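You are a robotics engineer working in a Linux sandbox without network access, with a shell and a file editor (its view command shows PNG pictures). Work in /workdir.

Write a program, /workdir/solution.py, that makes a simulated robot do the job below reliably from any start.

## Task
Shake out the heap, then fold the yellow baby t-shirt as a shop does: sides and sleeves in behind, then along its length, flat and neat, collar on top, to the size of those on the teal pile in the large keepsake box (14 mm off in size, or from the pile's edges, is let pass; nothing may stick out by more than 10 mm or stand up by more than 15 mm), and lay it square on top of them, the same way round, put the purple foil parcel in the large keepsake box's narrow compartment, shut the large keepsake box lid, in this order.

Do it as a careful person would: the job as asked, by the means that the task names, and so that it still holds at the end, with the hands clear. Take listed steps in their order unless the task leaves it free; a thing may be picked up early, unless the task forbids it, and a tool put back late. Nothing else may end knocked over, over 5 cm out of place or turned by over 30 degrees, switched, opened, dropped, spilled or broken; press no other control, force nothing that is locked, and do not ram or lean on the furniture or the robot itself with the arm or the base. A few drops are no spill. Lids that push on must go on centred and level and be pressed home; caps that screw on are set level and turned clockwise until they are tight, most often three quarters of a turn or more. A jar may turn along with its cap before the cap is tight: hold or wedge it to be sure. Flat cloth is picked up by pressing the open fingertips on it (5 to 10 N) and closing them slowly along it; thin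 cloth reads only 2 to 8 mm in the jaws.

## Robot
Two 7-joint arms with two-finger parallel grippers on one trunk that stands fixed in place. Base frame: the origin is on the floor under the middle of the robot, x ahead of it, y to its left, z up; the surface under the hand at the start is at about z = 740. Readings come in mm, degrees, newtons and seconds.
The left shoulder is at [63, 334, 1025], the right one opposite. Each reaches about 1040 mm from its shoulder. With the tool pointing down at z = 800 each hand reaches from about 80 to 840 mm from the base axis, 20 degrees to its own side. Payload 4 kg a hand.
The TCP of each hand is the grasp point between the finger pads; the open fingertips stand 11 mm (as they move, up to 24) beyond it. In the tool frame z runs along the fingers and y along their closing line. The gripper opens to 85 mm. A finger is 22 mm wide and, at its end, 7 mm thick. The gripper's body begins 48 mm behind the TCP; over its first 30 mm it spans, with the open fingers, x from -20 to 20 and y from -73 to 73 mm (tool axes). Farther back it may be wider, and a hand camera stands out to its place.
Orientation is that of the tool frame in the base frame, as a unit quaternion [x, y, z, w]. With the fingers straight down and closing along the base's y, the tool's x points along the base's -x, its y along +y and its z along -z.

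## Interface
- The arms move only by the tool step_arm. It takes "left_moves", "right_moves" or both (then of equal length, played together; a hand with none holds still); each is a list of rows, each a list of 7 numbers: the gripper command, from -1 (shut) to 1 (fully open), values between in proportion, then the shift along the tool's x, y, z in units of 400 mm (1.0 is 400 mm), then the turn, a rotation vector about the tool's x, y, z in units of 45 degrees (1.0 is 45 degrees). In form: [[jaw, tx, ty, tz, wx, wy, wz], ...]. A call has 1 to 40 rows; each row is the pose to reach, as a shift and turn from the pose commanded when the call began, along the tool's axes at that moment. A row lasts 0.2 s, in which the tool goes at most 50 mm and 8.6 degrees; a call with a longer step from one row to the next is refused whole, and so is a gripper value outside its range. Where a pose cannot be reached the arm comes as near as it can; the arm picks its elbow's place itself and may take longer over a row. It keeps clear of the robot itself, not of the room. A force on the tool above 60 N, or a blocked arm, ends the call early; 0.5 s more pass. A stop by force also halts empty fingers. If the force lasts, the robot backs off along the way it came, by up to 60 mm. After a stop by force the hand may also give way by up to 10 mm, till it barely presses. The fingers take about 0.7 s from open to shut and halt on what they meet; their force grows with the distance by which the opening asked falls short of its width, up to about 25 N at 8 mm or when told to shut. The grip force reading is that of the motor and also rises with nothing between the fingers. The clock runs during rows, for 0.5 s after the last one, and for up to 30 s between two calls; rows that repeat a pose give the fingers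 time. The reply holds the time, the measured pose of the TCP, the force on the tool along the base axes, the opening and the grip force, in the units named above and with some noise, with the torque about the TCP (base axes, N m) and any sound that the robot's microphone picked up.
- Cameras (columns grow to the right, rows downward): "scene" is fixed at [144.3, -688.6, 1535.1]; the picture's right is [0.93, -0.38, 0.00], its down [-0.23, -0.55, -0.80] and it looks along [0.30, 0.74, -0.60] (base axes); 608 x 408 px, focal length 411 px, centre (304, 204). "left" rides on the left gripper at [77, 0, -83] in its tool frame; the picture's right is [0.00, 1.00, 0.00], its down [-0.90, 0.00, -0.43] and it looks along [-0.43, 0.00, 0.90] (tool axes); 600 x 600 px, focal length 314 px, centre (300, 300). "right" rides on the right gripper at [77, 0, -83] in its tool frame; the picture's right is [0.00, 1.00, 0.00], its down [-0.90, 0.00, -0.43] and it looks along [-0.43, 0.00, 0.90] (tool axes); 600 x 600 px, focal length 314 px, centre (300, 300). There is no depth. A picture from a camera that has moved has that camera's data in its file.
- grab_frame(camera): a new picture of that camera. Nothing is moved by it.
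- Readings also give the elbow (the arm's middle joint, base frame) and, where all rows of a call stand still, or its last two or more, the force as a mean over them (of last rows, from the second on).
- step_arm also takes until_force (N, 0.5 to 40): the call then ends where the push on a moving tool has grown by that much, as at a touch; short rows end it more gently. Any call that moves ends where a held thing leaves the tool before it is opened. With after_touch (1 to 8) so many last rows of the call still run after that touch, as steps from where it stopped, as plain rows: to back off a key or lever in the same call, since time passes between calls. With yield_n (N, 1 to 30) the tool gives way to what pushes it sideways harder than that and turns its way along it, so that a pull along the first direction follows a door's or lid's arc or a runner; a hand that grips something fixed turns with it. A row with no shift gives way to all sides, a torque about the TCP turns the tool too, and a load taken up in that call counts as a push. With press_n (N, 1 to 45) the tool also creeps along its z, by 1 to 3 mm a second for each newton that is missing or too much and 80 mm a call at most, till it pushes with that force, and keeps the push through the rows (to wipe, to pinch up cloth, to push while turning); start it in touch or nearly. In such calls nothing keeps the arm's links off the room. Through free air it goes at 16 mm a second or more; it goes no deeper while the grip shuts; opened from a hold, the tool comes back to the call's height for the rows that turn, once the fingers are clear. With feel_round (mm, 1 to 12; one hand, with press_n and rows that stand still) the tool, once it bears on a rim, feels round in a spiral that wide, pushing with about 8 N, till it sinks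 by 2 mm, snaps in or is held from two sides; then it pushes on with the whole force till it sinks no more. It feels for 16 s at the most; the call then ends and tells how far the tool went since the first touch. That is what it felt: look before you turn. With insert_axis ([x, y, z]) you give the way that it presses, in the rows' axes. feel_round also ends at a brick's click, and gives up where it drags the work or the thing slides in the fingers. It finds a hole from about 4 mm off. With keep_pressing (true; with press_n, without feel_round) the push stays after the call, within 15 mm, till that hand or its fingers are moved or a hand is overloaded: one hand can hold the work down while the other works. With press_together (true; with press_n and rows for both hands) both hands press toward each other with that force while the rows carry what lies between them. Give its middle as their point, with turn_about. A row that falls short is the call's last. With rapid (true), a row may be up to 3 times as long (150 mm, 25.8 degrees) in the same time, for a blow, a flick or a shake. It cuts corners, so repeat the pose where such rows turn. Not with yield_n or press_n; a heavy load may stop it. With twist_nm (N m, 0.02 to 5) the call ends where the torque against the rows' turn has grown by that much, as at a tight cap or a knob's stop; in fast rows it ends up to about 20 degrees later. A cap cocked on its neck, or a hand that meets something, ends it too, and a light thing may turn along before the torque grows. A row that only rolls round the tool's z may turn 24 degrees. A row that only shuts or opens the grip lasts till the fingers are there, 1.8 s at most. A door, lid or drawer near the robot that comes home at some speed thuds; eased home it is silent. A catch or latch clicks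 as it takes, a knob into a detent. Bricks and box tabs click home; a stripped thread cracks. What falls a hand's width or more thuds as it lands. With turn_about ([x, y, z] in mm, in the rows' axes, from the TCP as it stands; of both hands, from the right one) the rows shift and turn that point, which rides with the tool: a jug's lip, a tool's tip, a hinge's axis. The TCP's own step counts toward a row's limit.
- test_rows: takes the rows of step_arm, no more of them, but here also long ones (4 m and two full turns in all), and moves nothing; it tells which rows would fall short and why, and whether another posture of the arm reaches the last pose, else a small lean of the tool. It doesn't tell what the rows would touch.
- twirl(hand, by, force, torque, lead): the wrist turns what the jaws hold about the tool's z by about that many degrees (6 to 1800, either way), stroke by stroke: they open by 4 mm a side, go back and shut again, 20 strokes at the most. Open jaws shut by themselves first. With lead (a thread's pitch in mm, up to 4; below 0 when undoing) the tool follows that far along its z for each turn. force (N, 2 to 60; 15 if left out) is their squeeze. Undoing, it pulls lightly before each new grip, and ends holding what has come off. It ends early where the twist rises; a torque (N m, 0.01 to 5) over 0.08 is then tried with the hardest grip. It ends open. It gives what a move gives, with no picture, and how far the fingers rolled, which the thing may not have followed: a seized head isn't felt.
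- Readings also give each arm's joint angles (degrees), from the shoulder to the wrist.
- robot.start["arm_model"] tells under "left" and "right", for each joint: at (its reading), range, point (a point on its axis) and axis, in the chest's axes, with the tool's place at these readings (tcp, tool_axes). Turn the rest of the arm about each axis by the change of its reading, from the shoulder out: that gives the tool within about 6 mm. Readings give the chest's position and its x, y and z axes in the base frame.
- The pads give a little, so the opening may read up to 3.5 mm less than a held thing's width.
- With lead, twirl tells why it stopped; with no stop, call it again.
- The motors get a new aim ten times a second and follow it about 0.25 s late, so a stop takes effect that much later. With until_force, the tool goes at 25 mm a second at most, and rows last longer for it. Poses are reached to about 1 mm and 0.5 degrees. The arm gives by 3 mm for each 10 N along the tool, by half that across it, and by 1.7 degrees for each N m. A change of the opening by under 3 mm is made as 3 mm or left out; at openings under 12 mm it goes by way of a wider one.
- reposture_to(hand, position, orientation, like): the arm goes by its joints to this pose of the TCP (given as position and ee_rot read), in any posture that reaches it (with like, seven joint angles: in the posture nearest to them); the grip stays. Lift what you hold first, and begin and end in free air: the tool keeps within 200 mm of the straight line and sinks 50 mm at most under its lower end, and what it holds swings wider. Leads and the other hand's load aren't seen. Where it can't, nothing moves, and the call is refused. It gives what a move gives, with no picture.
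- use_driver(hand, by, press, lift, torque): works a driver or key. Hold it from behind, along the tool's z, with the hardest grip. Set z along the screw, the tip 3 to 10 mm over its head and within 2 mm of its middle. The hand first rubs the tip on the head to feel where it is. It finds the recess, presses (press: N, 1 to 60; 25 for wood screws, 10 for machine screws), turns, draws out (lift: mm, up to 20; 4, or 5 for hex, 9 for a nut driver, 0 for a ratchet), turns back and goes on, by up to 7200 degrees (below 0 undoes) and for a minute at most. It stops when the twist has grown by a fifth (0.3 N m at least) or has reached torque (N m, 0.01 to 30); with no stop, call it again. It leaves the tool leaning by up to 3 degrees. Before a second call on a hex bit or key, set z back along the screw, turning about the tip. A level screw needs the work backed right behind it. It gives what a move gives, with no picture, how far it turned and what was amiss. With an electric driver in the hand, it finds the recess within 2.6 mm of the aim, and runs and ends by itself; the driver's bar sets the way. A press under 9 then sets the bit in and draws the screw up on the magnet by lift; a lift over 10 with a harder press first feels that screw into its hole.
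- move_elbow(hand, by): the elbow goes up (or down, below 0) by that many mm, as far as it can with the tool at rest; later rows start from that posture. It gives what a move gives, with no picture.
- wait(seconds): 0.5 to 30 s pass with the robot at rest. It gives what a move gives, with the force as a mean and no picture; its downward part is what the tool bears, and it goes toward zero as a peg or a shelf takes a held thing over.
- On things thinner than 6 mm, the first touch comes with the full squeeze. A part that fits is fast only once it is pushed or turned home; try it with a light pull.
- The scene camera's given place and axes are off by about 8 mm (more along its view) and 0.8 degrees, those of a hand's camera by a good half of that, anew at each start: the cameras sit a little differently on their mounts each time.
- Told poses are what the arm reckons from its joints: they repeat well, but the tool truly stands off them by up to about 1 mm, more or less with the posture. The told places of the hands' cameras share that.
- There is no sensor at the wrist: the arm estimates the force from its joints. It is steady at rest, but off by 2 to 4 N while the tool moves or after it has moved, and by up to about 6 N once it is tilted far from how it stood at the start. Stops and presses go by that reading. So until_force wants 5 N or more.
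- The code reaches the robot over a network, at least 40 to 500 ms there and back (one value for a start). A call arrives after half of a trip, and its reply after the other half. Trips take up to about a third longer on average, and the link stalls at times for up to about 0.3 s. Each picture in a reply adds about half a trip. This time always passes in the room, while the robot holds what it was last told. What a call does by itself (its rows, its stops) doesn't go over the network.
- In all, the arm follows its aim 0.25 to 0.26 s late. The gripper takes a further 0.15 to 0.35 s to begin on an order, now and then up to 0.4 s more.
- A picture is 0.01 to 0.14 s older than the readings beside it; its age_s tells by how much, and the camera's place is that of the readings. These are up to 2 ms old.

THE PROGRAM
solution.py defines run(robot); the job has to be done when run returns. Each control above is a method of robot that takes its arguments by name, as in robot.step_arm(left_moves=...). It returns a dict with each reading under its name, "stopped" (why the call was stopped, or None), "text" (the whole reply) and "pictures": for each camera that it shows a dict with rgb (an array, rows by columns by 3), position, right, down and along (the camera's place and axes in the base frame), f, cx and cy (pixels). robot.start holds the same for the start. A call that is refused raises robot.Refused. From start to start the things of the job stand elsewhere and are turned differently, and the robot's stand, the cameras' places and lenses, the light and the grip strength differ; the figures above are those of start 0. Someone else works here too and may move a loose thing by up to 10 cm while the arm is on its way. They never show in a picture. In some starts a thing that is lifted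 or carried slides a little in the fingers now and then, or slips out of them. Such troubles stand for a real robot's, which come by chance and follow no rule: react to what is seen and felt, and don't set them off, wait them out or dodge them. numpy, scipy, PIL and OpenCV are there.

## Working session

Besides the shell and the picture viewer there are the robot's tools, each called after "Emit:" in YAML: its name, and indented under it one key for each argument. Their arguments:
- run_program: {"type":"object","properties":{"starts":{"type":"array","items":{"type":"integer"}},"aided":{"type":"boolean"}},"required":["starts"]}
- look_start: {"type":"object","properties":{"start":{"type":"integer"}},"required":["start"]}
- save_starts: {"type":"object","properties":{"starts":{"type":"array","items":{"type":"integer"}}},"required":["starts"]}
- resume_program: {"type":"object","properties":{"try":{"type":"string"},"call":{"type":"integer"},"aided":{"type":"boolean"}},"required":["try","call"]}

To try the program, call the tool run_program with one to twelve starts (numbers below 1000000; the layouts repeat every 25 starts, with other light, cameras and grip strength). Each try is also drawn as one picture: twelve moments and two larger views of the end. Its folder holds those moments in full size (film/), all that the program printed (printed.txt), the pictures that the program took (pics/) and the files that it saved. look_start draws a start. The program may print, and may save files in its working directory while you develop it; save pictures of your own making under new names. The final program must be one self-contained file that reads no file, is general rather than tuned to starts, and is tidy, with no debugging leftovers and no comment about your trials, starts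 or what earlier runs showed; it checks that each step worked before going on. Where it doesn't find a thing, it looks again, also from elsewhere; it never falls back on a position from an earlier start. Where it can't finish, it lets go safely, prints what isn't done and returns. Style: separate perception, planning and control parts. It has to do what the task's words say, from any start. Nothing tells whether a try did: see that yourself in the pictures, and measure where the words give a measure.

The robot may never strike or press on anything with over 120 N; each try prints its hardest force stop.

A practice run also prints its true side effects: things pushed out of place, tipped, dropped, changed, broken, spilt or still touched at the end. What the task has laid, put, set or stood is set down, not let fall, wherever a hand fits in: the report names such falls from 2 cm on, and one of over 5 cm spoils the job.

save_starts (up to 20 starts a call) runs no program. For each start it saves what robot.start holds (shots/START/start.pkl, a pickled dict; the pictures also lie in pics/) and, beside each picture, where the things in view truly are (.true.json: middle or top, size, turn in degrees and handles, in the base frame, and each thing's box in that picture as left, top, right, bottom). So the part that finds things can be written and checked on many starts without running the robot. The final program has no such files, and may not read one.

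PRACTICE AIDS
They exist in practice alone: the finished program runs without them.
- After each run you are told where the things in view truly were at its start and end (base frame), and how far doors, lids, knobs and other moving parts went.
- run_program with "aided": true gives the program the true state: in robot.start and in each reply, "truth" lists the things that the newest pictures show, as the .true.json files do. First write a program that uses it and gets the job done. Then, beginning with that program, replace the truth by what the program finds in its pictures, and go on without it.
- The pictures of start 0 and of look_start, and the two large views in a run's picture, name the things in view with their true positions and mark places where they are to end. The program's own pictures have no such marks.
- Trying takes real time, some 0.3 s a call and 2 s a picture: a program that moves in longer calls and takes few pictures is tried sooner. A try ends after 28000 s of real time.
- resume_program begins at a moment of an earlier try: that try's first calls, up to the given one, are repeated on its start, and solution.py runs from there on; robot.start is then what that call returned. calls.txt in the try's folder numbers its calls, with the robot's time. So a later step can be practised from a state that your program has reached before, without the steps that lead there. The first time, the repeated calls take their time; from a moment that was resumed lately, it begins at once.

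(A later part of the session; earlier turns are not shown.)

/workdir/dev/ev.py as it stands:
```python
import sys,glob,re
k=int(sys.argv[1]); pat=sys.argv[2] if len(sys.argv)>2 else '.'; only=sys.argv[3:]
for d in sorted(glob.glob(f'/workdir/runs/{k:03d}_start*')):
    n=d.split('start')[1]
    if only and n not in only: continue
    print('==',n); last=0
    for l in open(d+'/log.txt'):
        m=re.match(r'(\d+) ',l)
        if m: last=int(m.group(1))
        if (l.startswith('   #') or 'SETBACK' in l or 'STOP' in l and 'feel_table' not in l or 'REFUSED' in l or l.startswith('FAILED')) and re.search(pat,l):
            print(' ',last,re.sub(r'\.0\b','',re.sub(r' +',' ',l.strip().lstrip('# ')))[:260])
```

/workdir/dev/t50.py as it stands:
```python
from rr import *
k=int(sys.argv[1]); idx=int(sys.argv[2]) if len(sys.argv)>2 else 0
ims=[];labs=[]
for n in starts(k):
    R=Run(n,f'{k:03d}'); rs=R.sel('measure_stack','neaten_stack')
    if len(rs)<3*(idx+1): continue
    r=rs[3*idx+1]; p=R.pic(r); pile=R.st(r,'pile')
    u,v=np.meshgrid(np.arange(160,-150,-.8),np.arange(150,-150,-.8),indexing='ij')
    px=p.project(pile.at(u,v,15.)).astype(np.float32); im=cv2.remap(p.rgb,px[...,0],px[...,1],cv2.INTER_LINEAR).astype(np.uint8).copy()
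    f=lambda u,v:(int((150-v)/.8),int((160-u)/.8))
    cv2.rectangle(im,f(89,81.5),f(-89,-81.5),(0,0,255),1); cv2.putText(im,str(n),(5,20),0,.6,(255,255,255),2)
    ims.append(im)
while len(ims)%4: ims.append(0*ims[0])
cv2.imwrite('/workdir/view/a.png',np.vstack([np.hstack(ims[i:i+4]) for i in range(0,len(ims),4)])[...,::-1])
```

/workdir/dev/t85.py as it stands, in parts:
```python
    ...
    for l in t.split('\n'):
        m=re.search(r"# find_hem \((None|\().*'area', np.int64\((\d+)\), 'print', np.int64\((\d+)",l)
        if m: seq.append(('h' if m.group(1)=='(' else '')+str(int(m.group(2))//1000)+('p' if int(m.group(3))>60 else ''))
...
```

Emit:
run_program:
  starts: [4400,4403,4405,4407,4408,4409,4412,4414,4416,4419,4423,4424]
  aided: true

```text
start 4400: the program ran to its end; ended at 386 s after 151 calls; force stops 0; side effects: none; picture: runs/036_start4400/film.png
truly, at the start (base frame, mm): yellow baby t-shirt middle [531.0, -338.0, 772.0], its own corners (two of the hem, then the upper outer ends) [[483.0, -292.0, 742.0], [507.0, -327.0, 742.0], [501.0, -426.0, 745.0], [613.0, -281.0, 741.0]], the middle of its top edge [594.0, -405.0, 749.0], 25% lying open; purple foil parcel middle [548.0, 708.0, 758.0], turned 36.0 degrees; large keepsake box's narrow compartment top [505.0, -117.0, 782.0], turned -94.0 degrees; large keepsake box lid middle [668.0, -27.0, 942.0], turned to 102.0 degrees (shut 0.0, open 102.0); folded teal t-shirt middle [511.0, 16.0, 774.0], turned -94.0 degrees; large keepsake box middle [512.0, -16.0, 782.0], turned -94.0 degrees
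truly, at the end (base frame, mm): yellow baby t-shirt middle [498.0, 15.0, 795.0], its own corners (two of the hem, then the upper outer ends) [[581.0, 22.0, 794.0], [582.0, -8.0, 794.0], [501.0, 50.0, 807.0], [477.0, -18.0, 794.0]], the middle of its top edge [586.0, 11.0, 798.0], 27% lying open; purple foil parcel middle [548.0, 708.0, 758.0], turned 36.0 degrees; large keepsake box's narrow compartment top [505.0, -117.0, 782.0], turned -94.0 degrees; large keepsake box lid middle [668.0, -27.0, 942.0], turned to 102.0 degrees (shut 0.0, open 102.0); folded teal t-shirt middle [511.0, 16.0, 774.0], turned -94.0 degrees; large keepsake box middle [512.0, -16.0, 782.0], turned -94.0 degrees; folded teal t-shirt middle [515.0, 12.0, 754.0], turned -94.0 degrees
truly, parts that move: large keepsake box lid turns from 0 (shut) to 102 (open) degrees: 102 at the start, 102 to 102 on the way, 102 at the end
stack []

start 4403: the program ran to its end; ended at 444 s after 167 calls; force stops 0; side effects: none; picture: runs/036_start4403/film.png
truly, at the start (base frame, mm): yellow baby t-shirt middle [444.0, -505.0, 772.0], its own corners (two of the hem, then the upper outer ends) [[418.0, -444.0, 742.0], [426.0, -486.0, 742.0], [382.0, -575.0, 745.0], [542.0, -484.0, 741.0]], the middle of its top edge [476.0, -591.0, 749.0], 25% lying open; purple foil parcel middle [482.0, 519.0, 758.0], turned -99.0 degrees; large keepsake box's narrow compartment top [496.0, -209.0, 782.0], turned -117.0 degrees; large keepsake box lid middle [682.0, -189.0, 942.0], turned to 102.0 degrees (shut 0.0, open 102.0)
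truly, at the end (base frame, mm): yellow baby t-shirt middle [543.0, -83.0, 796.0], its own corners (two of the hem, then the upper outer ends) [[641.0, -88.0, 798.0], [606.0, -116.0, 793.0], [511.0, -58.0, 795.0], [512.0, -106.0, 798.0]], the middle of its top edge [621.0, -110.0, 798.0], 27% lying open; purple foil parcel middle [482.0, 519.0, 758.0], turned -99.0 degrees; large keepsake box's narrow compartment top [496.0, -209.0, 782.0], turned -117.0 degrees; large keepsake box lid middle [682.0, -189.0, 942.0], turned to 102.0 degrees (shut 0.0, open 102.0); folded teal t-shirt middle [554.0, -88.0, 774.0], turned -116.0 degrees; large keepsake box middle [542.0, -118.0, 782.0], turned -117.0 degrees; folded teal t-shirt middle [557.0, -94.0, 754.0], turned -117.0 degrees
truly, parts that move: large keepsake box lid turns from 0 (shut) to 102 (open) degrees: 102 at the start, 102 to 102 on the way, 102 at the end
stack []

start 4405: the program ran to its end; ended at 357 s after 144 calls; force stops 0; side effects: none; picture: runs/036_start4405/film.png
truly, at the start (base frame, mm): yellow baby t-shirt middle [561.0, -514.0, 772.0], its own corners (two of the hem, then the upper outer ends) [[551.0, -448.0, 742.0], [548.0, -491.0, 742.0], [484.0, -567.0, 745.0], [661.0, -517.0, 741.0]], the middle of its top edge [572.0, -605.0, 749.0], 25% lying open; purple foil parcel middle [464.0, 485.0, 758.0], turned 50.0 degrees; large keepsake box's narrow compartment top [577.0, -266.0, 782.0], turned -63.0 degrees; large keepsake box lid middle [670.0, -104.0, 942.0], turned to 102.0 degrees (shut 0.0, open 102.0)
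truly, at the end (base frame, mm): yellow baby t-shirt middle [503.0, -156.0, 796.0], its own corners (two of the hem, then the upper outer ends) [[576.0, -111.0, 795.0], [595.0, -141.0, 795.0], [465.0, -123.0, 799.0], [515.0, -201.0, 794.0]], the middle of its top edge [574.0, -103.0, 799.0], 27% lying open; purple foil parcel middle [464.0, 485.0, 758.0], turned 50.0 degrees; large keepsake box's narrow compartment top [577.0, -266.0, 782.0], turned -63.0 degrees; large keepsake box lid middle [670.0, -104.0, 942.0], turned to 102.0 degrees (shut 0.0, open 102.0); folded teal t-shirt middle [513.0, -149.0, 774.0], turned -62.0 degrees; large keepsake box middle [531.0, -176.0, 782.0], turned -63.0 degrees; folded teal t-shirt middle [516.0, -145.0, 754.0], turned -63.0 degrees
truly, parts that move: large keepsake box lid turns from 0 (shut) to 102 (open) degrees: 102 at the start, 102 to 102 on the way, 102 at the end
stack []

start 4407: the program ran to its end; ended at 349 s after 140 calls; force stops 0; side effects: none; picture: runs/036_start4407/film.png
truly, at the start (base frame, mm): yellow baby t-shirt middle [523.0, -474.0, 772.0], its own corners (two of the hem, then the upper outer ends) [[505.0, -410.0, 742.0], [507.0, -453.0, 742.0], [452.0, -536.0, 745.0], [622.0, -466.0, 741.0]], the middle of its top edge [543.0, -564.0, 749.0], 25% lying open; purple foil parcel middle [579.0, 473.0, 758.0], turned -36.0 degrees; large keepsake box's narrow compartment top [602.0, -278.0, 782.0], turned -78.0 degrees; large keepsake box lid middle [734.0, -146.0, 942.0], turned to 102.0 degrees (shut 0.0, open 102.0)
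truly, at the end (base frame, mm): yellow baby t-shirt middle [559.0, -147.0, 797.0], its own corners (two of the hem, then the upper outer ends) [[652.0, -117.0, 799.0], [652.0, -152.0, 795.0], [529.0, -129.0, 804.0], [538.0, -195.0, 794.0]], the middle of its top edge [634.0, -121.0, 805.0], 27% lying open; purple foil parcel middle [579.0, 473.0, 758.0], turned -36.0 degrees; large keepsake box's narrow compartment top [602.0, -278.0, 782.0], turned -78.0 degrees; large keepsake box lid middle [734.0, -146.0, 942.0], turned to 102.0 degrees (shut 0.0, open 102.0); folded teal t-shirt middle [572.0, -148.0, 774.0], turned -78.0 degrees; large keepsake box middle [581.0, -178.0, 782.0], turned -78.0 degrees; folded teal t-shirt middle [577.0, -142.0, 754.0], turned -78.0 degrees
truly, parts that move: large keepsake box lid turns from 0 (shut) to 102 (open) degrees: 102 at the start, 102 to 102 on the way, 102 at the end
stack ['standing up', 'shape']

start 4408: the program ran to its end; ended at 351 s after 143 calls; force stops 0; side effects: none; picture: runs/036_start4408/film.png
truly, at the start (base frame, mm): yellow baby t-shirt middle [477.0, -741.0, 772.0], its own corners (two of the hem, then the upper outer ends) [[439.0, -686.0, 742.0], [455.0, -725.0, 742.0], [430.0, -822.0, 745.0], [568.0, -700.0, 741.0]], the middle of its top edge [525.0, -818.0, 749.0], 24% lying open; purple foil parcel middle [462.0, 224.0, 758.0], turned 38.0 degrees; large keepsake box's narrow compartment top [543.0, -525.0, 782.0], turned -76.0 degrees; large keepsake box lid middle [670.0, -388.0, 942.0], turned to 102.0 degrees (shut 0.0, open 102.0)
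truly, at the end (base frame, mm): yellow baby t-shirt middle [496.0, -408.0, 796.0], its own corners (two of the hem, then the upper outer ends) [[582.0, -381.0, 799.0], [585.0, -384.0, 798.0], [470.0, -379.0, 800.0], [493.0, -451.0, 793.0]], the middle of its top edge [575.0, -375.0, 802.0], 27% lying open; purple foil parcel middle [462.0, 224.0, 758.0], turned 38.0 degrees; large keepsake box's narrow compartment top [543.0, -525.0, 782.0], turned -76.0 degrees; large keepsake box lid middle [670.0, -388.0, 942.0], turned to 102.0 degrees (shut 0.0, open 102.0); folded teal t-shirt middle [508.0, -397.0, 774.0], turned -75.0 degrees; large keepsake box middle [518.0, -427.0, 782.0], turned -76.0 degrees; folded teal t-shirt middle [512.0, -390.0, 754.0], turned -76.0 degrees
truly, parts that move: large keepsake box lid turns from 0 (shut) to 102 (open) degrees: 102 at the start, 102 to 102 on the way, 102 at the end
stack []

start 4409: the program ran to its end; ended at 406 s after 148 calls; force stops 0; side effects: none; picture: runs/036_start4409/film.png
truly, at the start (base frame, mm): yellow baby t-shirt middle [534.0, -493.0, 772.0], its own corners (two of the hem, then the upper outer ends) [[504.0, -433.0, 742.0], [514.0, -474.0, 742.0], [475.0, -566.0, 745.0], [630.0, -467.0, 741.0]], the middle of its top edge [570.0, -577.0, 749.0], 25% lying open; purple foil parcel middle [591.0, 515.0, 758.0], turned -87.0 degrees; large keepsake box's narrow compartment top [597.0, -270.0, 782.0], turned -97.0 degrees; large keepsake box lid middle [765.0, -189.0, 942.0], turned to 102.0 degrees (shut 0.0, open 102.0)
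truly, at the end (base frame, mm): yellow baby t-shirt middle [608.0, -132.0, 796.0], its own corners (two of the hem, then the upper outer ends) [[697.0, -143.0, 798.0], [684.0, -154.0, 798.0], [585.0, -104.0, 797.0], [593.0, -172.0, 793.0]], the middle of its top edge [691.0, -141.0, 801.0], 26% lying open; purple foil parcel middle [591.0, 515.0, 758.0], turned -87.0 degrees; large keepsake box's narrow compartment top [597.0, -270.0, 782.0], turned -97.0 degrees; large keepsake box lid middle [765.0, -189.0, 942.0], turned to 102.0 degrees (shut 0.0, open 102.0); folded teal t-shirt middle [611.0, -137.0, 774.0], turned -97.0 degrees; large keepsake box middle [610.0, -169.0, 782.0], turned -97.0 degrees; folded teal t-shirt middle [615.0, -143.0, 754.0], turned -98.0 degrees
truly, parts that move: large keepsake box lid turns from 0 (shut) to 102 (open) degrees: 102 at the start, 102 to 102 on the way, 102 at the end
stack []

start 4412: the program ran to its end; ended at 364 s after 159 calls; force stops 0; side effects: none; picture: runs/036_start4412/film.png
truly, at the start (base frame, mm): yellow baby t-shirt middle [621.0, -508.0, 772.0], its own corners (two of the hem, then the upper outer ends) [[594.0, -447.0, 742.0], [603.0, -489.0, 742.0], [561.0, -579.0, 745.0], [718.0, -484.0, 741.0]], the middle of its top edge [655.0, -593.0, 749.0], 25% lying open; purple foil parcel middle [630.0, 536.0, 758.0], turned 161.0 degrees; large keepsake box's narrow compartment top [667.0, -259.0, 782.0], turned -81.0 degrees; large keepsake box lid middle [804.0, -133.0, 942.0], turned to 102.0 degrees (shut 0.0, open 102.0)
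truly, at the end (base frame, mm): yellow baby t-shirt middle [625.0, -128.0, 796.0], its own corners (two of the hem, then the upper outer ends) [[710.0, -103.0, 797.0], [708.0, -125.0, 794.0], [596.0, -98.0, 802.0], [610.0, -173.0, 794.0]], the middle of its top edge [710.0, -107.0, 802.0], 27% lying open; purple foil parcel middle [630.0, 536.0, 758.0], turned 161.0 degrees; large keepsake box's narrow compartment top [667.0, -259.0, 782.0], turned -81.0 degrees; large keepsake box lid middle [804.0, -133.0, 942.0], turned to 102.0 degrees (shut 0.0, open 102.0); folded teal t-shirt middle [642.0, -128.0, 774.0], turned -80.0 degrees; large keepsake box middle [650.0, -159.0, 782.0], turned -81.0 degrees; folded teal t-shirt middle [647.0, -122.0, 754.0], turned -81.0 degrees
truly, parts that move: large keepsake box lid turns from 0 (shut) to 102 (open) degrees: 102 at the start, 102 to 102 on the way, 102 at the end
stack []

start 4414: the program ran to its end; ended at 447 s after 174 calls; force stops 0; side effects: none; picture: runs/036_start4414/film.png
truly, at the start (base frame, mm): yellow baby t-shirt middle [399.0, -679.0, 772.0], its own corners (two of the hem, then the upper outer ends) [[377.0, -616.0, 742.0], [382.0, -659.0, 742.0], [332.0, -744.0, 745.0], [498.0, -666.0, 741.0]], the middle of its top edge [424.0, -767.0, 749.0], 24% lying open; purple foil parcel middle [423.0, 278.0, 758.0], turned 43.0 degrees; large keepsake box's narrow compartment top [415.0, -444.0, 782.0], turned -74.0 degrees; large keepsake box lid middle [538.0, -304.0, 942.0], turned to 102.0 degrees (shut 0.0, open 102.0)
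truly, at the end (base frame, mm): yellow baby t-shirt middle [366.0, -311.0, 796.0], its own corners (two of the hem, then the upper outer ends) [[456.0, -284.0, 800.0], [445.0, -302.0, 797.0], [355.0, -292.0, 800.0], [342.0, -342.0, 798.0]], the middle of its top edge [448.0, -278.0, 800.0], 26% lying open; purple foil parcel middle [423.0, 278.0, 758.0], turned 43.0 degrees; large keepsake box's narrow compartment top [416.0, -444.0, 782.0], turned -74.0 degrees; large keepsake box lid middle [538.0, -304.0, 942.0], turned to 102.0 degrees (shut 0.0, open 102.0); folded teal t-shirt middle [376.0, -317.0, 774.0], turned -74.0 degrees; large keepsake box middle [388.0, -347.0, 782.0], turned -74.0 degrees; folded teal t-shirt middle [381.0, -310.0, 754.0], turned -75.0 degrees
truly, parts that move: large keepsake box lid turns from 0 (shut) to 102 (open) degrees: 102 at the start, 102 to 102 on the way, 102 at the end
stack []

start 4416: the program ran to its end; ended at 265 s after 96 calls; force stops 0; side effects: none; picture: runs/036_start4416/film.png
truly, at the start (base frame, mm): yellow baby t-shirt middle [347.0, -197.0, 772.0], its own corners (two of the hem, then the upper outer ends) [[297.0, -154.0, 742.0], [322.0, -188.0, 742.0], [322.0, -287.0, 745.0], [425.0, -136.0, 741.0]], the middle of its top edge [413.0, -261.0, 749.0], 25% lying open; purple foil parcel middle [375.0, 814.0, 758.0], turned -73.0 degrees; large keepsake box's narrow compartment top [435.0, 44.0, 782.0], turned -88.0 degrees; large keepsake box lid middle [588.0, 151.0, 942.0], turned to 102.0 degrees (shut 0.0, open 102.0); folded teal t-shirt middle [428.0, 178.0, 774.0], turned -88.0 degrees
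truly, at the end (base frame, mm): yellow baby t-shirt middle [479.0, 535.0, 746.0], its own corners (two of the hem, then the upper outer ends) [[300.0, 636.0, 742.0], [336.0, 424.0, 742.0], [497.0, 451.0, 759.0], [509.0, 617.0, 754.0]], the middle of its top edge [648.0, 536.0, 742.0], 81% lying open; purple foil parcel middle [375.0, 814.0, 758.0], turned -73.0 degrees; large keepsake box lid middle [588.0, 151.0, 942.0], turned to 102.0 degrees (shut 0.0, open 102.0); folded teal t-shirt middle [428.0, 178.0, 774.0], turned -88.0 degrees; folded teal t-shirt middle [434.0, 179.0, 754.0], turned -89.0 degrees; large keepsake box middle [432.0, 146.0, 782.0], turned -88.0 degrees
truly, parts that move: large keepsake box lid turns from 0 (shut) to 102 (open) degrees: 102 at the start, 102 to 102 on the way, 102 at the end
FAILED stack_shirt Setback('the shirt could not be folded')

start 4419: the program ran to its end; ended at 425 s after 165 calls; force stops 0; side effects: none; picture: runs/036_start4419/film.png
truly, at the start (base frame, mm): yellow baby t-shirt middle [487.0, -445.0, 772.0], its own corners (two of the hem, then the upper outer ends) [[433.0, -406.0, 742.0], [461.0, -438.0, 742.0], [469.0, -537.0, 745.0], [560.0, -377.0, 741.0]], the middle of its top edge [558.0, -503.0, 749.0], 25% lying open; purple foil parcel middle [494.0, 595.0, 758.0], turned -172.0 degrees; large keepsake box's narrow compartment top [555.0, -176.0, 782.0], turned -74.0 degrees; large keepsake box lid middle [677.0, -35.0, 942.0], turned to 102.0 degrees (shut 0.0, open 102.0)
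truly, at the end (base frame, mm): yellow baby t-shirt middle [506.0, -53.0, 796.0], its own corners (two of the hem, then the upper outer ends) [[586.0, -33.0, 792.0], [608.0, -59.0, 798.0], [469.0, -27.0, 802.0], [487.0, -84.0, 793.0]], the middle of its top edge [584.0, -30.0, 796.0], 27% lying open; purple foil parcel middle [494.0, 595.0, 758.0], turned -172.0 degrees; large keepsake box's narrow compartment top [555.0, -176.0, 782.0], turned -74.0 degrees; large keepsake box lid middle [677.0, -35.0, 942.0], turned to 102.0 degrees (shut 0.0, open 102.0); folded teal t-shirt middle [515.0, -48.0, 774.0], turned -73.0 degrees; large keepsake box middle [527.0, -78.0, 782.0], turned -74.0 degrees; folded teal t-shirt middle [520.0, -42.0, 754.0], turned -74.0 degrees
truly, parts that move: large keepsake box lid turns from 0 (shut) to 102 (open) degrees: 102 at the start, 102 to 102 on the way, 102 at the end
stack ['shape']

start 4423: the program ran to its end; ended at 304 s after 116 calls; force stops 0; side effects: none; picture: runs/036_start4423/film.png
truly, at the start (base frame, mm): yellow baby t-shirt middle [465.0, -517.0, 772.0], its own corners (two of the hem, then the upper outer ends) [[441.0, -455.0, 742.0], [448.0, -497.0, 742.0], [400.0, -584.0, 745.0], [563.0, -499.0, 741.0]], the middle of its top edge [494.0, -604.0, 749.0], 25% lying open; purple foil parcel middle [586.0, 419.0, 758.0], turned -58.0 degrees; large keepsake box's narrow compartment top [636.0, -291.0, 782.0], turned -69.0 degrees; large keepsake box lid middle [744.0, -140.0, 942.0], turned to 102.0 degrees (shut 0.0, open 102.0)
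truly, at the end (base frame, mm): yellow baby t-shirt middle [588.0, 165.0, 748.0], its own corners (two of the hem, then the upper outer ends) [[741.0, 132.0, 757.0], [733.0, 148.0, 747.0], [546.0, 203.0, 751.0], [511.0, 171.0, 759.0]], the middle of its top edge [427.0, 181.0, 742.0], 50% lying open; purple foil parcel middle [586.0, 419.0, 758.0], turned -58.0 degrees; large keepsake box's narrow compartment top [636.0, -296.0, 782.0], turned -69.0 degrees; large keepsake box lid middle [745.0, -145.0, 942.0], turned to 102.0 degrees (shut 0.0, open 102.0); folded teal t-shirt middle [584.0, -173.0, 774.0], turned -68.0 degrees; folded teal t-shirt middle [588.0, -166.0, 754.0], turned -69.0 degrees; large keepsake box middle [599.0, -201.0, 782.0], turned -69.0 degrees
truly, parts that move: large keepsake box lid turns from 0 (shut) to 102 (open) degrees: 102 at the start, 102 to 102 on the way, 102 at the end
FAILED stack_shirt Setback('the shirt could not be folded')

start 4424: the program ran to its end; ended at 372 s after 160 calls; force stops 0; side effects: none; picture: runs/036_start4424/film.png
truly, at the start (base frame, mm): yellow baby t-shirt middle [495.0, -427.0, 772.0], its own corners (two of the hem, then the upper outer ends) [[461.0, -370.0, 742.0], [475.0, -410.0, 742.0], [443.0, -504.0, 745.0], [589.0, -393.0, 741.0]], the middle of its top edge [538.0, -508.0, 749.0], 24% lying open; purple foil parcel middle [445.0, 520.0, 758.0], turned 162.0 degrees; large keepsake box's narrow compartment top [519.0, -205.0, 782.0], turned -85.0 degrees; large keepsake box lid middle [666.0, -90.0, 942.0], turned to 102.0 degrees (shut 0.0, open 102.0)
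truly, at the end (base frame, mm): yellow baby t-shirt middle [489.0, -73.0, 796.0], its own corners (two of the hem, then the upper outer ends) [[571.0, -59.0, 794.0], [579.0, -74.0, 801.0], [452.0, -29.0, 801.0], [476.0, -137.0, 793.0]], the middle of its top edge [567.0, -47.0, 799.0], 26% lying open; large keepsake box's narrow compartment top [519.0, -205.0, 782.0], turned -85.0 degrees; large keepsake box lid middle [666.0, -90.0, 942.0], turned to 102.0 degrees (shut 0.0, open 102.0); folded teal t-shirt middle [505.0, -72.0, 774.0], turned -85.0 degrees; large keepsake box middle [510.0, -104.0, 782.0], turned -85.0 degrees; folded teal t-shirt middle [511.0, -69.0, 754.0], turned -86.0 degrees
truly, parts that move: large keepsake box lid turns from 0 (shut) to 102 (open) degrees: 102 at the start, 102 to 102 on the way, 102 at the end
stack []
```

```bash
cd /workdir/dev; python3 t50.py 36; python3 ev.py 036 "held_shirt|bounds|SETBACK|let_go|flaw|STOP" | sed 's/np.int64//g;s/np.float64//g' | cut -c1-230
```

```text
== 4400
  59 __init__ ('flaw 0.62 width 256 depth 344 sleeves', [[100.1, 200.1], [74, -174.7]], 'area', (92456))
  124 held_shirt_frame (([1, -0], 6.3), 'held', [37, 0, 17])
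  128 held_shirt_frame (([-1.1, -1.7], 2.3), 'held', [36, -3.4, 17])
  143 __init__ ('bounds', [[-82, -81], [87, 78]], 'top', 36, 'level', 22.5, {'size': 9, 'overhang': -0.5, 'shortfall': 7, 'sticking out': 7, 'standing up': 16, 'shape': 0.6})
  151 __init__ ('bounds', [[-83, -80], [87, 77]], 'top', 30, 'level', 21, {'size': 8, 'overhang': -1.5, 'shortfall': 6, 'sticking out': 5.5, 'standing up': 10, 'shape': 0.6})
== 4403
  60 __init__ ('flaw 0.68 width 247 depth 343 sleeves', [[80.9, 176], [89.4, -199.7]], 'area', (93491))
  131 held_shirt_frame (([-5.5, -1.7], 2), 'held', [37, 0, 17])
  135 held_shirt_frame (([-4, -1.6], 0.6), 'held', [41.7, 0.2, 17])
  151 __init__ ('bounds', [[-81, -85], [84, 83]], 'top', 37.5, 'level', 24, {'size': 13, 'overhang': 3.5, 'shortfall': 8, 'sticking out': 8, 'standing up': 17.5, 'shape': 0.7})
  159 __init__ ('bounds', [[-83, -84], [84, 82]], 'top', 33, 'level', 21, {'size': 11, 'overhang': 2.5, 'shortfall': 6, 'sticking out': 6.5, 'standing up': 13, 'shape': 0.7})
  167 __init__ ('bounds', [[-83, -84], [84, 82]], 'top', 31.5, 'level', 21, {'size': 11, 'overhang': 2.5, 'shortfall': 6, 'sticking out': 5.5, 'standing up': 11.5, 'shape': 0.7})
== 4405
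  58 __init__ ('flaw 0.57 width 257 depth 345 sleeves', [[92.5, 202.6], [85.4, -201.6]], 'area', (95420))
  116 held_shirt_frame (([-8.2, -2.7], 3.7), 'held', [37, -0, 17])
  120 held_shirt_frame (([-4, -3.5], 1.1), 'held', [44, -0.1, 17])
  136 __init__ ('bounds', [[-83, -80], [90, 72]], 'top', 34.5, 'level', 24, {'size': 11, 'overhang': 1, 'shortfall': 9.5, 'sticking out': 2, 'standing up': 14.5, 'shape': 0.6})
  144 __init__ ('bounds', [[-84, -80], [89, 72]], 'top', 30, 'level', 22.5, {'size': 11, 'overhang': 0, 'shortfall': 9.5, 'sticking out': 3, 'standing up': 10, 'shape': 0.6})
== 4407
  58 __init__ ('flaw 0.95 width 238 depth 338 sleeves', [[100.4, 191], [74.2, -181.9]], 'area', (89167))
  118 held_shirt_frame (([0.1, -0.9], 5.7), 'held', [37, 0, 17])
  122 held_shirt_frame (([-2.1, -4.9], 2.9), 'held', [36.8, -2.3, 17])
  126 held_shirt_frame (([-1.5, -0.9], 1.8), 'held', [38.7, 0.2, 17])
  140 __init__ ('bounds', [[-79, -76], [88, 76]], 'top', 37.5, 'level', 22.5, {'size': 11, 'overhang': -1, 'shortfall': 10, 'sticking out': 5, 'standing up': 17.5, 'shape': 9})
== 4408
  61 __init__ ('flaw 0.61 width 239 depth 347 sleeves', [[86.5, 193.2], [89.9, -199.4]], 'area', (91733))
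  116 held_shirt_frame (([-14.2, 0.7], 7.5), 'held', [37, 0, 17])
  121 held_shirt_frame (([-2.1, -2], 2.4), 'held', [48.6, -6, 17])
  135 __init__ ('bounds', [[-81, -90], [91, 69]], 'top', 34.5, 'level', 22.5, {'size': 6, 'overhang': 8.5, 'shortfall': 12.5, 'sticking out': 9, 'standing up': 14.5, 'shape': 0.8})
  143 __init__ ('bounds', [[-84, -88], [91, 71]], 'top', 31.5, 'level', 24, {'size': 4, 'overhang': 6.5, 'shortfall': 10.5, 'sticking out': 8, 'standing up': 11.5, 'shape': 0.8})
== 4409
  58 __init__ ('flaw 0.84 width 247 depth 340 sleeves', [[93.7, 205.5], [89.7, -205]], 'area', (95175))
  117 held_shirt_frame (([-14.5, -3.4], 1.5), 'held', [37, 0, 17])
  121 held_shirt_frame (([-5, 1.3], 2), 'held', [49.1, 1.8, 17])
  125 held_shirt_frame (([1, -1.7], 0.2), 'held', [53.3, -0.9, 17])
  140 __init__ ('bounds', [[-74, -77], [101, 82]], 'top', 36, 'level', 24, {'size': 4, 'overhang': 12, 'shortfall': 15, 'sticking out': 8, 'standing up': 16, 'shape': 0.8})
  148 __init__ ('bounds', [[-75, -75], [99, 78]], 'top', 31.5, 'level', 22.5, {'size': 10, 'overhang': 10, 'shortfall': 14, 'sticking out': 6, 'standing up': 11.5, 'shape': 0.6})
== 4412
  59 __init__ ('flaw 0.58 width 252 depth 345 sleeves', [[89.5, 201.6], [87.9, -202.6]], 'area', (94402))
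  124 held_shirt_frame (([-10.8, -1.6], -4.6), 'held', [37, -0, 17])
  128 held_shirt_frame (([-2.5, 0.7], -0.2), 'held', [46, 4.5, 17])
  142 __init__ ('bounds', [[-82, -79], [80, 83]], 'top', 36, 'level', 22.5, {'size': 16, 'overhang': 1.5, 'shortfall': 9, 'sticking out': 6, 'standing up': 16, 'shape': 0.8})
  151 __init__ ('bounds', [[-84, -78], [80, 83]], 'top', 34.5, 'level', 21, {'size': 14, 'overhang': 1.5, 'shortfall': 9, 'sticking out': 6, 'standing up': 14.5, 'shape': 0.9})
  159 __init__ ('bounds', [[-84, -77], [80, 84]], 'top', 33, 'level', 21, {'size': 14, 'overhang': 2.5, 'shortfall': 9, 'sticking out': 6, 'standing up': 13, 'shape': 0.9})
== 4414
  62 __init__ ('flaw 0.88 width 255 depth 347 sleeves', [[83, 175.1], [71, -182.5]], 'area', (88469))
  126 held_shirt_frame (([-20.4, 1], 6), 'held', [37, -0, 17])
  131 held_shirt_frame (([-9.5, -2.3], 0.5), 'held', [48.7, -5.2, 17])
  136 held_shirt_frame (([-2, 0.3], -1.2), 'held', [56.8, -3.7, 17])
  154 __init__ ('bounds', [[-76, -74], [95, 80]], 'top', 39, 'level', 25.5, {'size': 9, 'overhang': 6, 'shortfall': 13, 'sticking out': 3, 'standing up': 19, 'shape': 0.5})
  164 __init__ ('bounds', [[-77, -71], [95, 83]], 'top', 33, 'level', 24, {'size': 9, 'overhang': 6, 'shortfall': 12, 'sticking out': 4, 'standing up': 13, 'shape': 0.5})
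  174 __init__ ('bounds', [[-79, -70], [94, 84]], 'top', 31.5, 'level', 24, {'size': 9, 'overhang': 5, 'shortfall': 11.5, 'sticking out': 3, 'standing up': 11.5, 'shape': 0.6})
== 4416
  60 __init__ ('flaw 1.10 width 224 depth 343 sleeves', [[137.5, 172.8], [90.3, -206.5]], 'area', (92463))
  83 __init__ ('flaw 1.35 width 237 depth 337 sleeves', [[139.5, 149.3], [141.5, -122]], 'area', (80110))
  91 SETBACK Setback('the shirt could not be spread flat') ['stack_shirt', 'spread_shirt']
  92 let_go Setback('the shirt could not be spread flat') ['_lg', 'put_down_cloth', '_put']
== 4419
  58 __init__ ('flaw 1.10 width 245 depth 341 sleeves', [[72, 159], [70.7, -175.7]], 'area', (83841))
  79 __init__ ('flaw 0.71 width 252 depth 343 sleeves', [[99.3, 159.1], [88.6, -198.1]], 'area', (90616))
  139 held_shirt_frame (([-8.5, 1.5], -0), 'held', [37, 0, 17])
  143 held_shirt_frame (([-4, 0.2], 0.5), 'held', [44.2, -1.2, 17])
  157 __init__ ('bounds', [[-80, -78], [91, 75]], 'top', 34.5, 'level', 25.5, {'size': 10, 'overhang': 2, 'shortfall': 9, 'sticking out': 5, 'standing up': 14.5, 'shape': 0.5})
  165 __init__ ('bounds', [[-81, -78], [91, 76]], 'top', 30, 'level', 22.5, {'size': 9, 'overhang': 2, 'shortfall': 8, 'sticking out': 5.2, 'standing up': 10, 'shape': 9})
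== 4423
  58 __init__ ('flaw 0.79 width 233 depth 344 sleeves', [[126.7, 168.8], [90.5, -203.1]], 'area', (92311))
  111 SETBACK Setback('a move ended early: out of reach') ['stack_shirt', 'new', 'fold_onto_pile', 'take_cloth', 'travel', 'play']
  112 let_go Setback('a move ended early: out of reach') ['_lg', 'put_down_cloth', '_put']
== 4424
  60 __init__ ('flaw 0.51 width 250 depth 346 sleeves', [[100.1, 200], [89.9, -204.1]], 'area', (95498))
  124 held_shirt_frame (([-7.7, 0.7], 4), 'held', [37, -0, 17])
  128 held_shirt_frame (([-2.6, 0.5], 2.1), 'held', [43.4, -3.2, 17])
  142 __init__ ('bounds', [[-85, -82], [83, 73]], 'top', 43.5, 'level', 24, {'size': 10, 'overhang': 0.5, 'shortfall': 8.5, 'sticking out': 11, 'standing up': 23.5, 'shape': 0.8})
  152 __init__ ('bounds', [[-88, -83], [83, 73]], 'top', 33, 'level', 21, {'size': 7, 'overhang': 1.5, 'shortfall': 8.5, 'sticking out': 11.8, 'standing up': 13, 'shape': 0.8})
  160 __init__ ('bounds', [[-89, -82], [82, 72]], 'top', 31.5, 'level', 21, {'size': 9, 'overhang': 0.5, 'shortfall': 9.5, 'sticking out': 10, 'standing up': 11.5, 'shape': 0.7})
```

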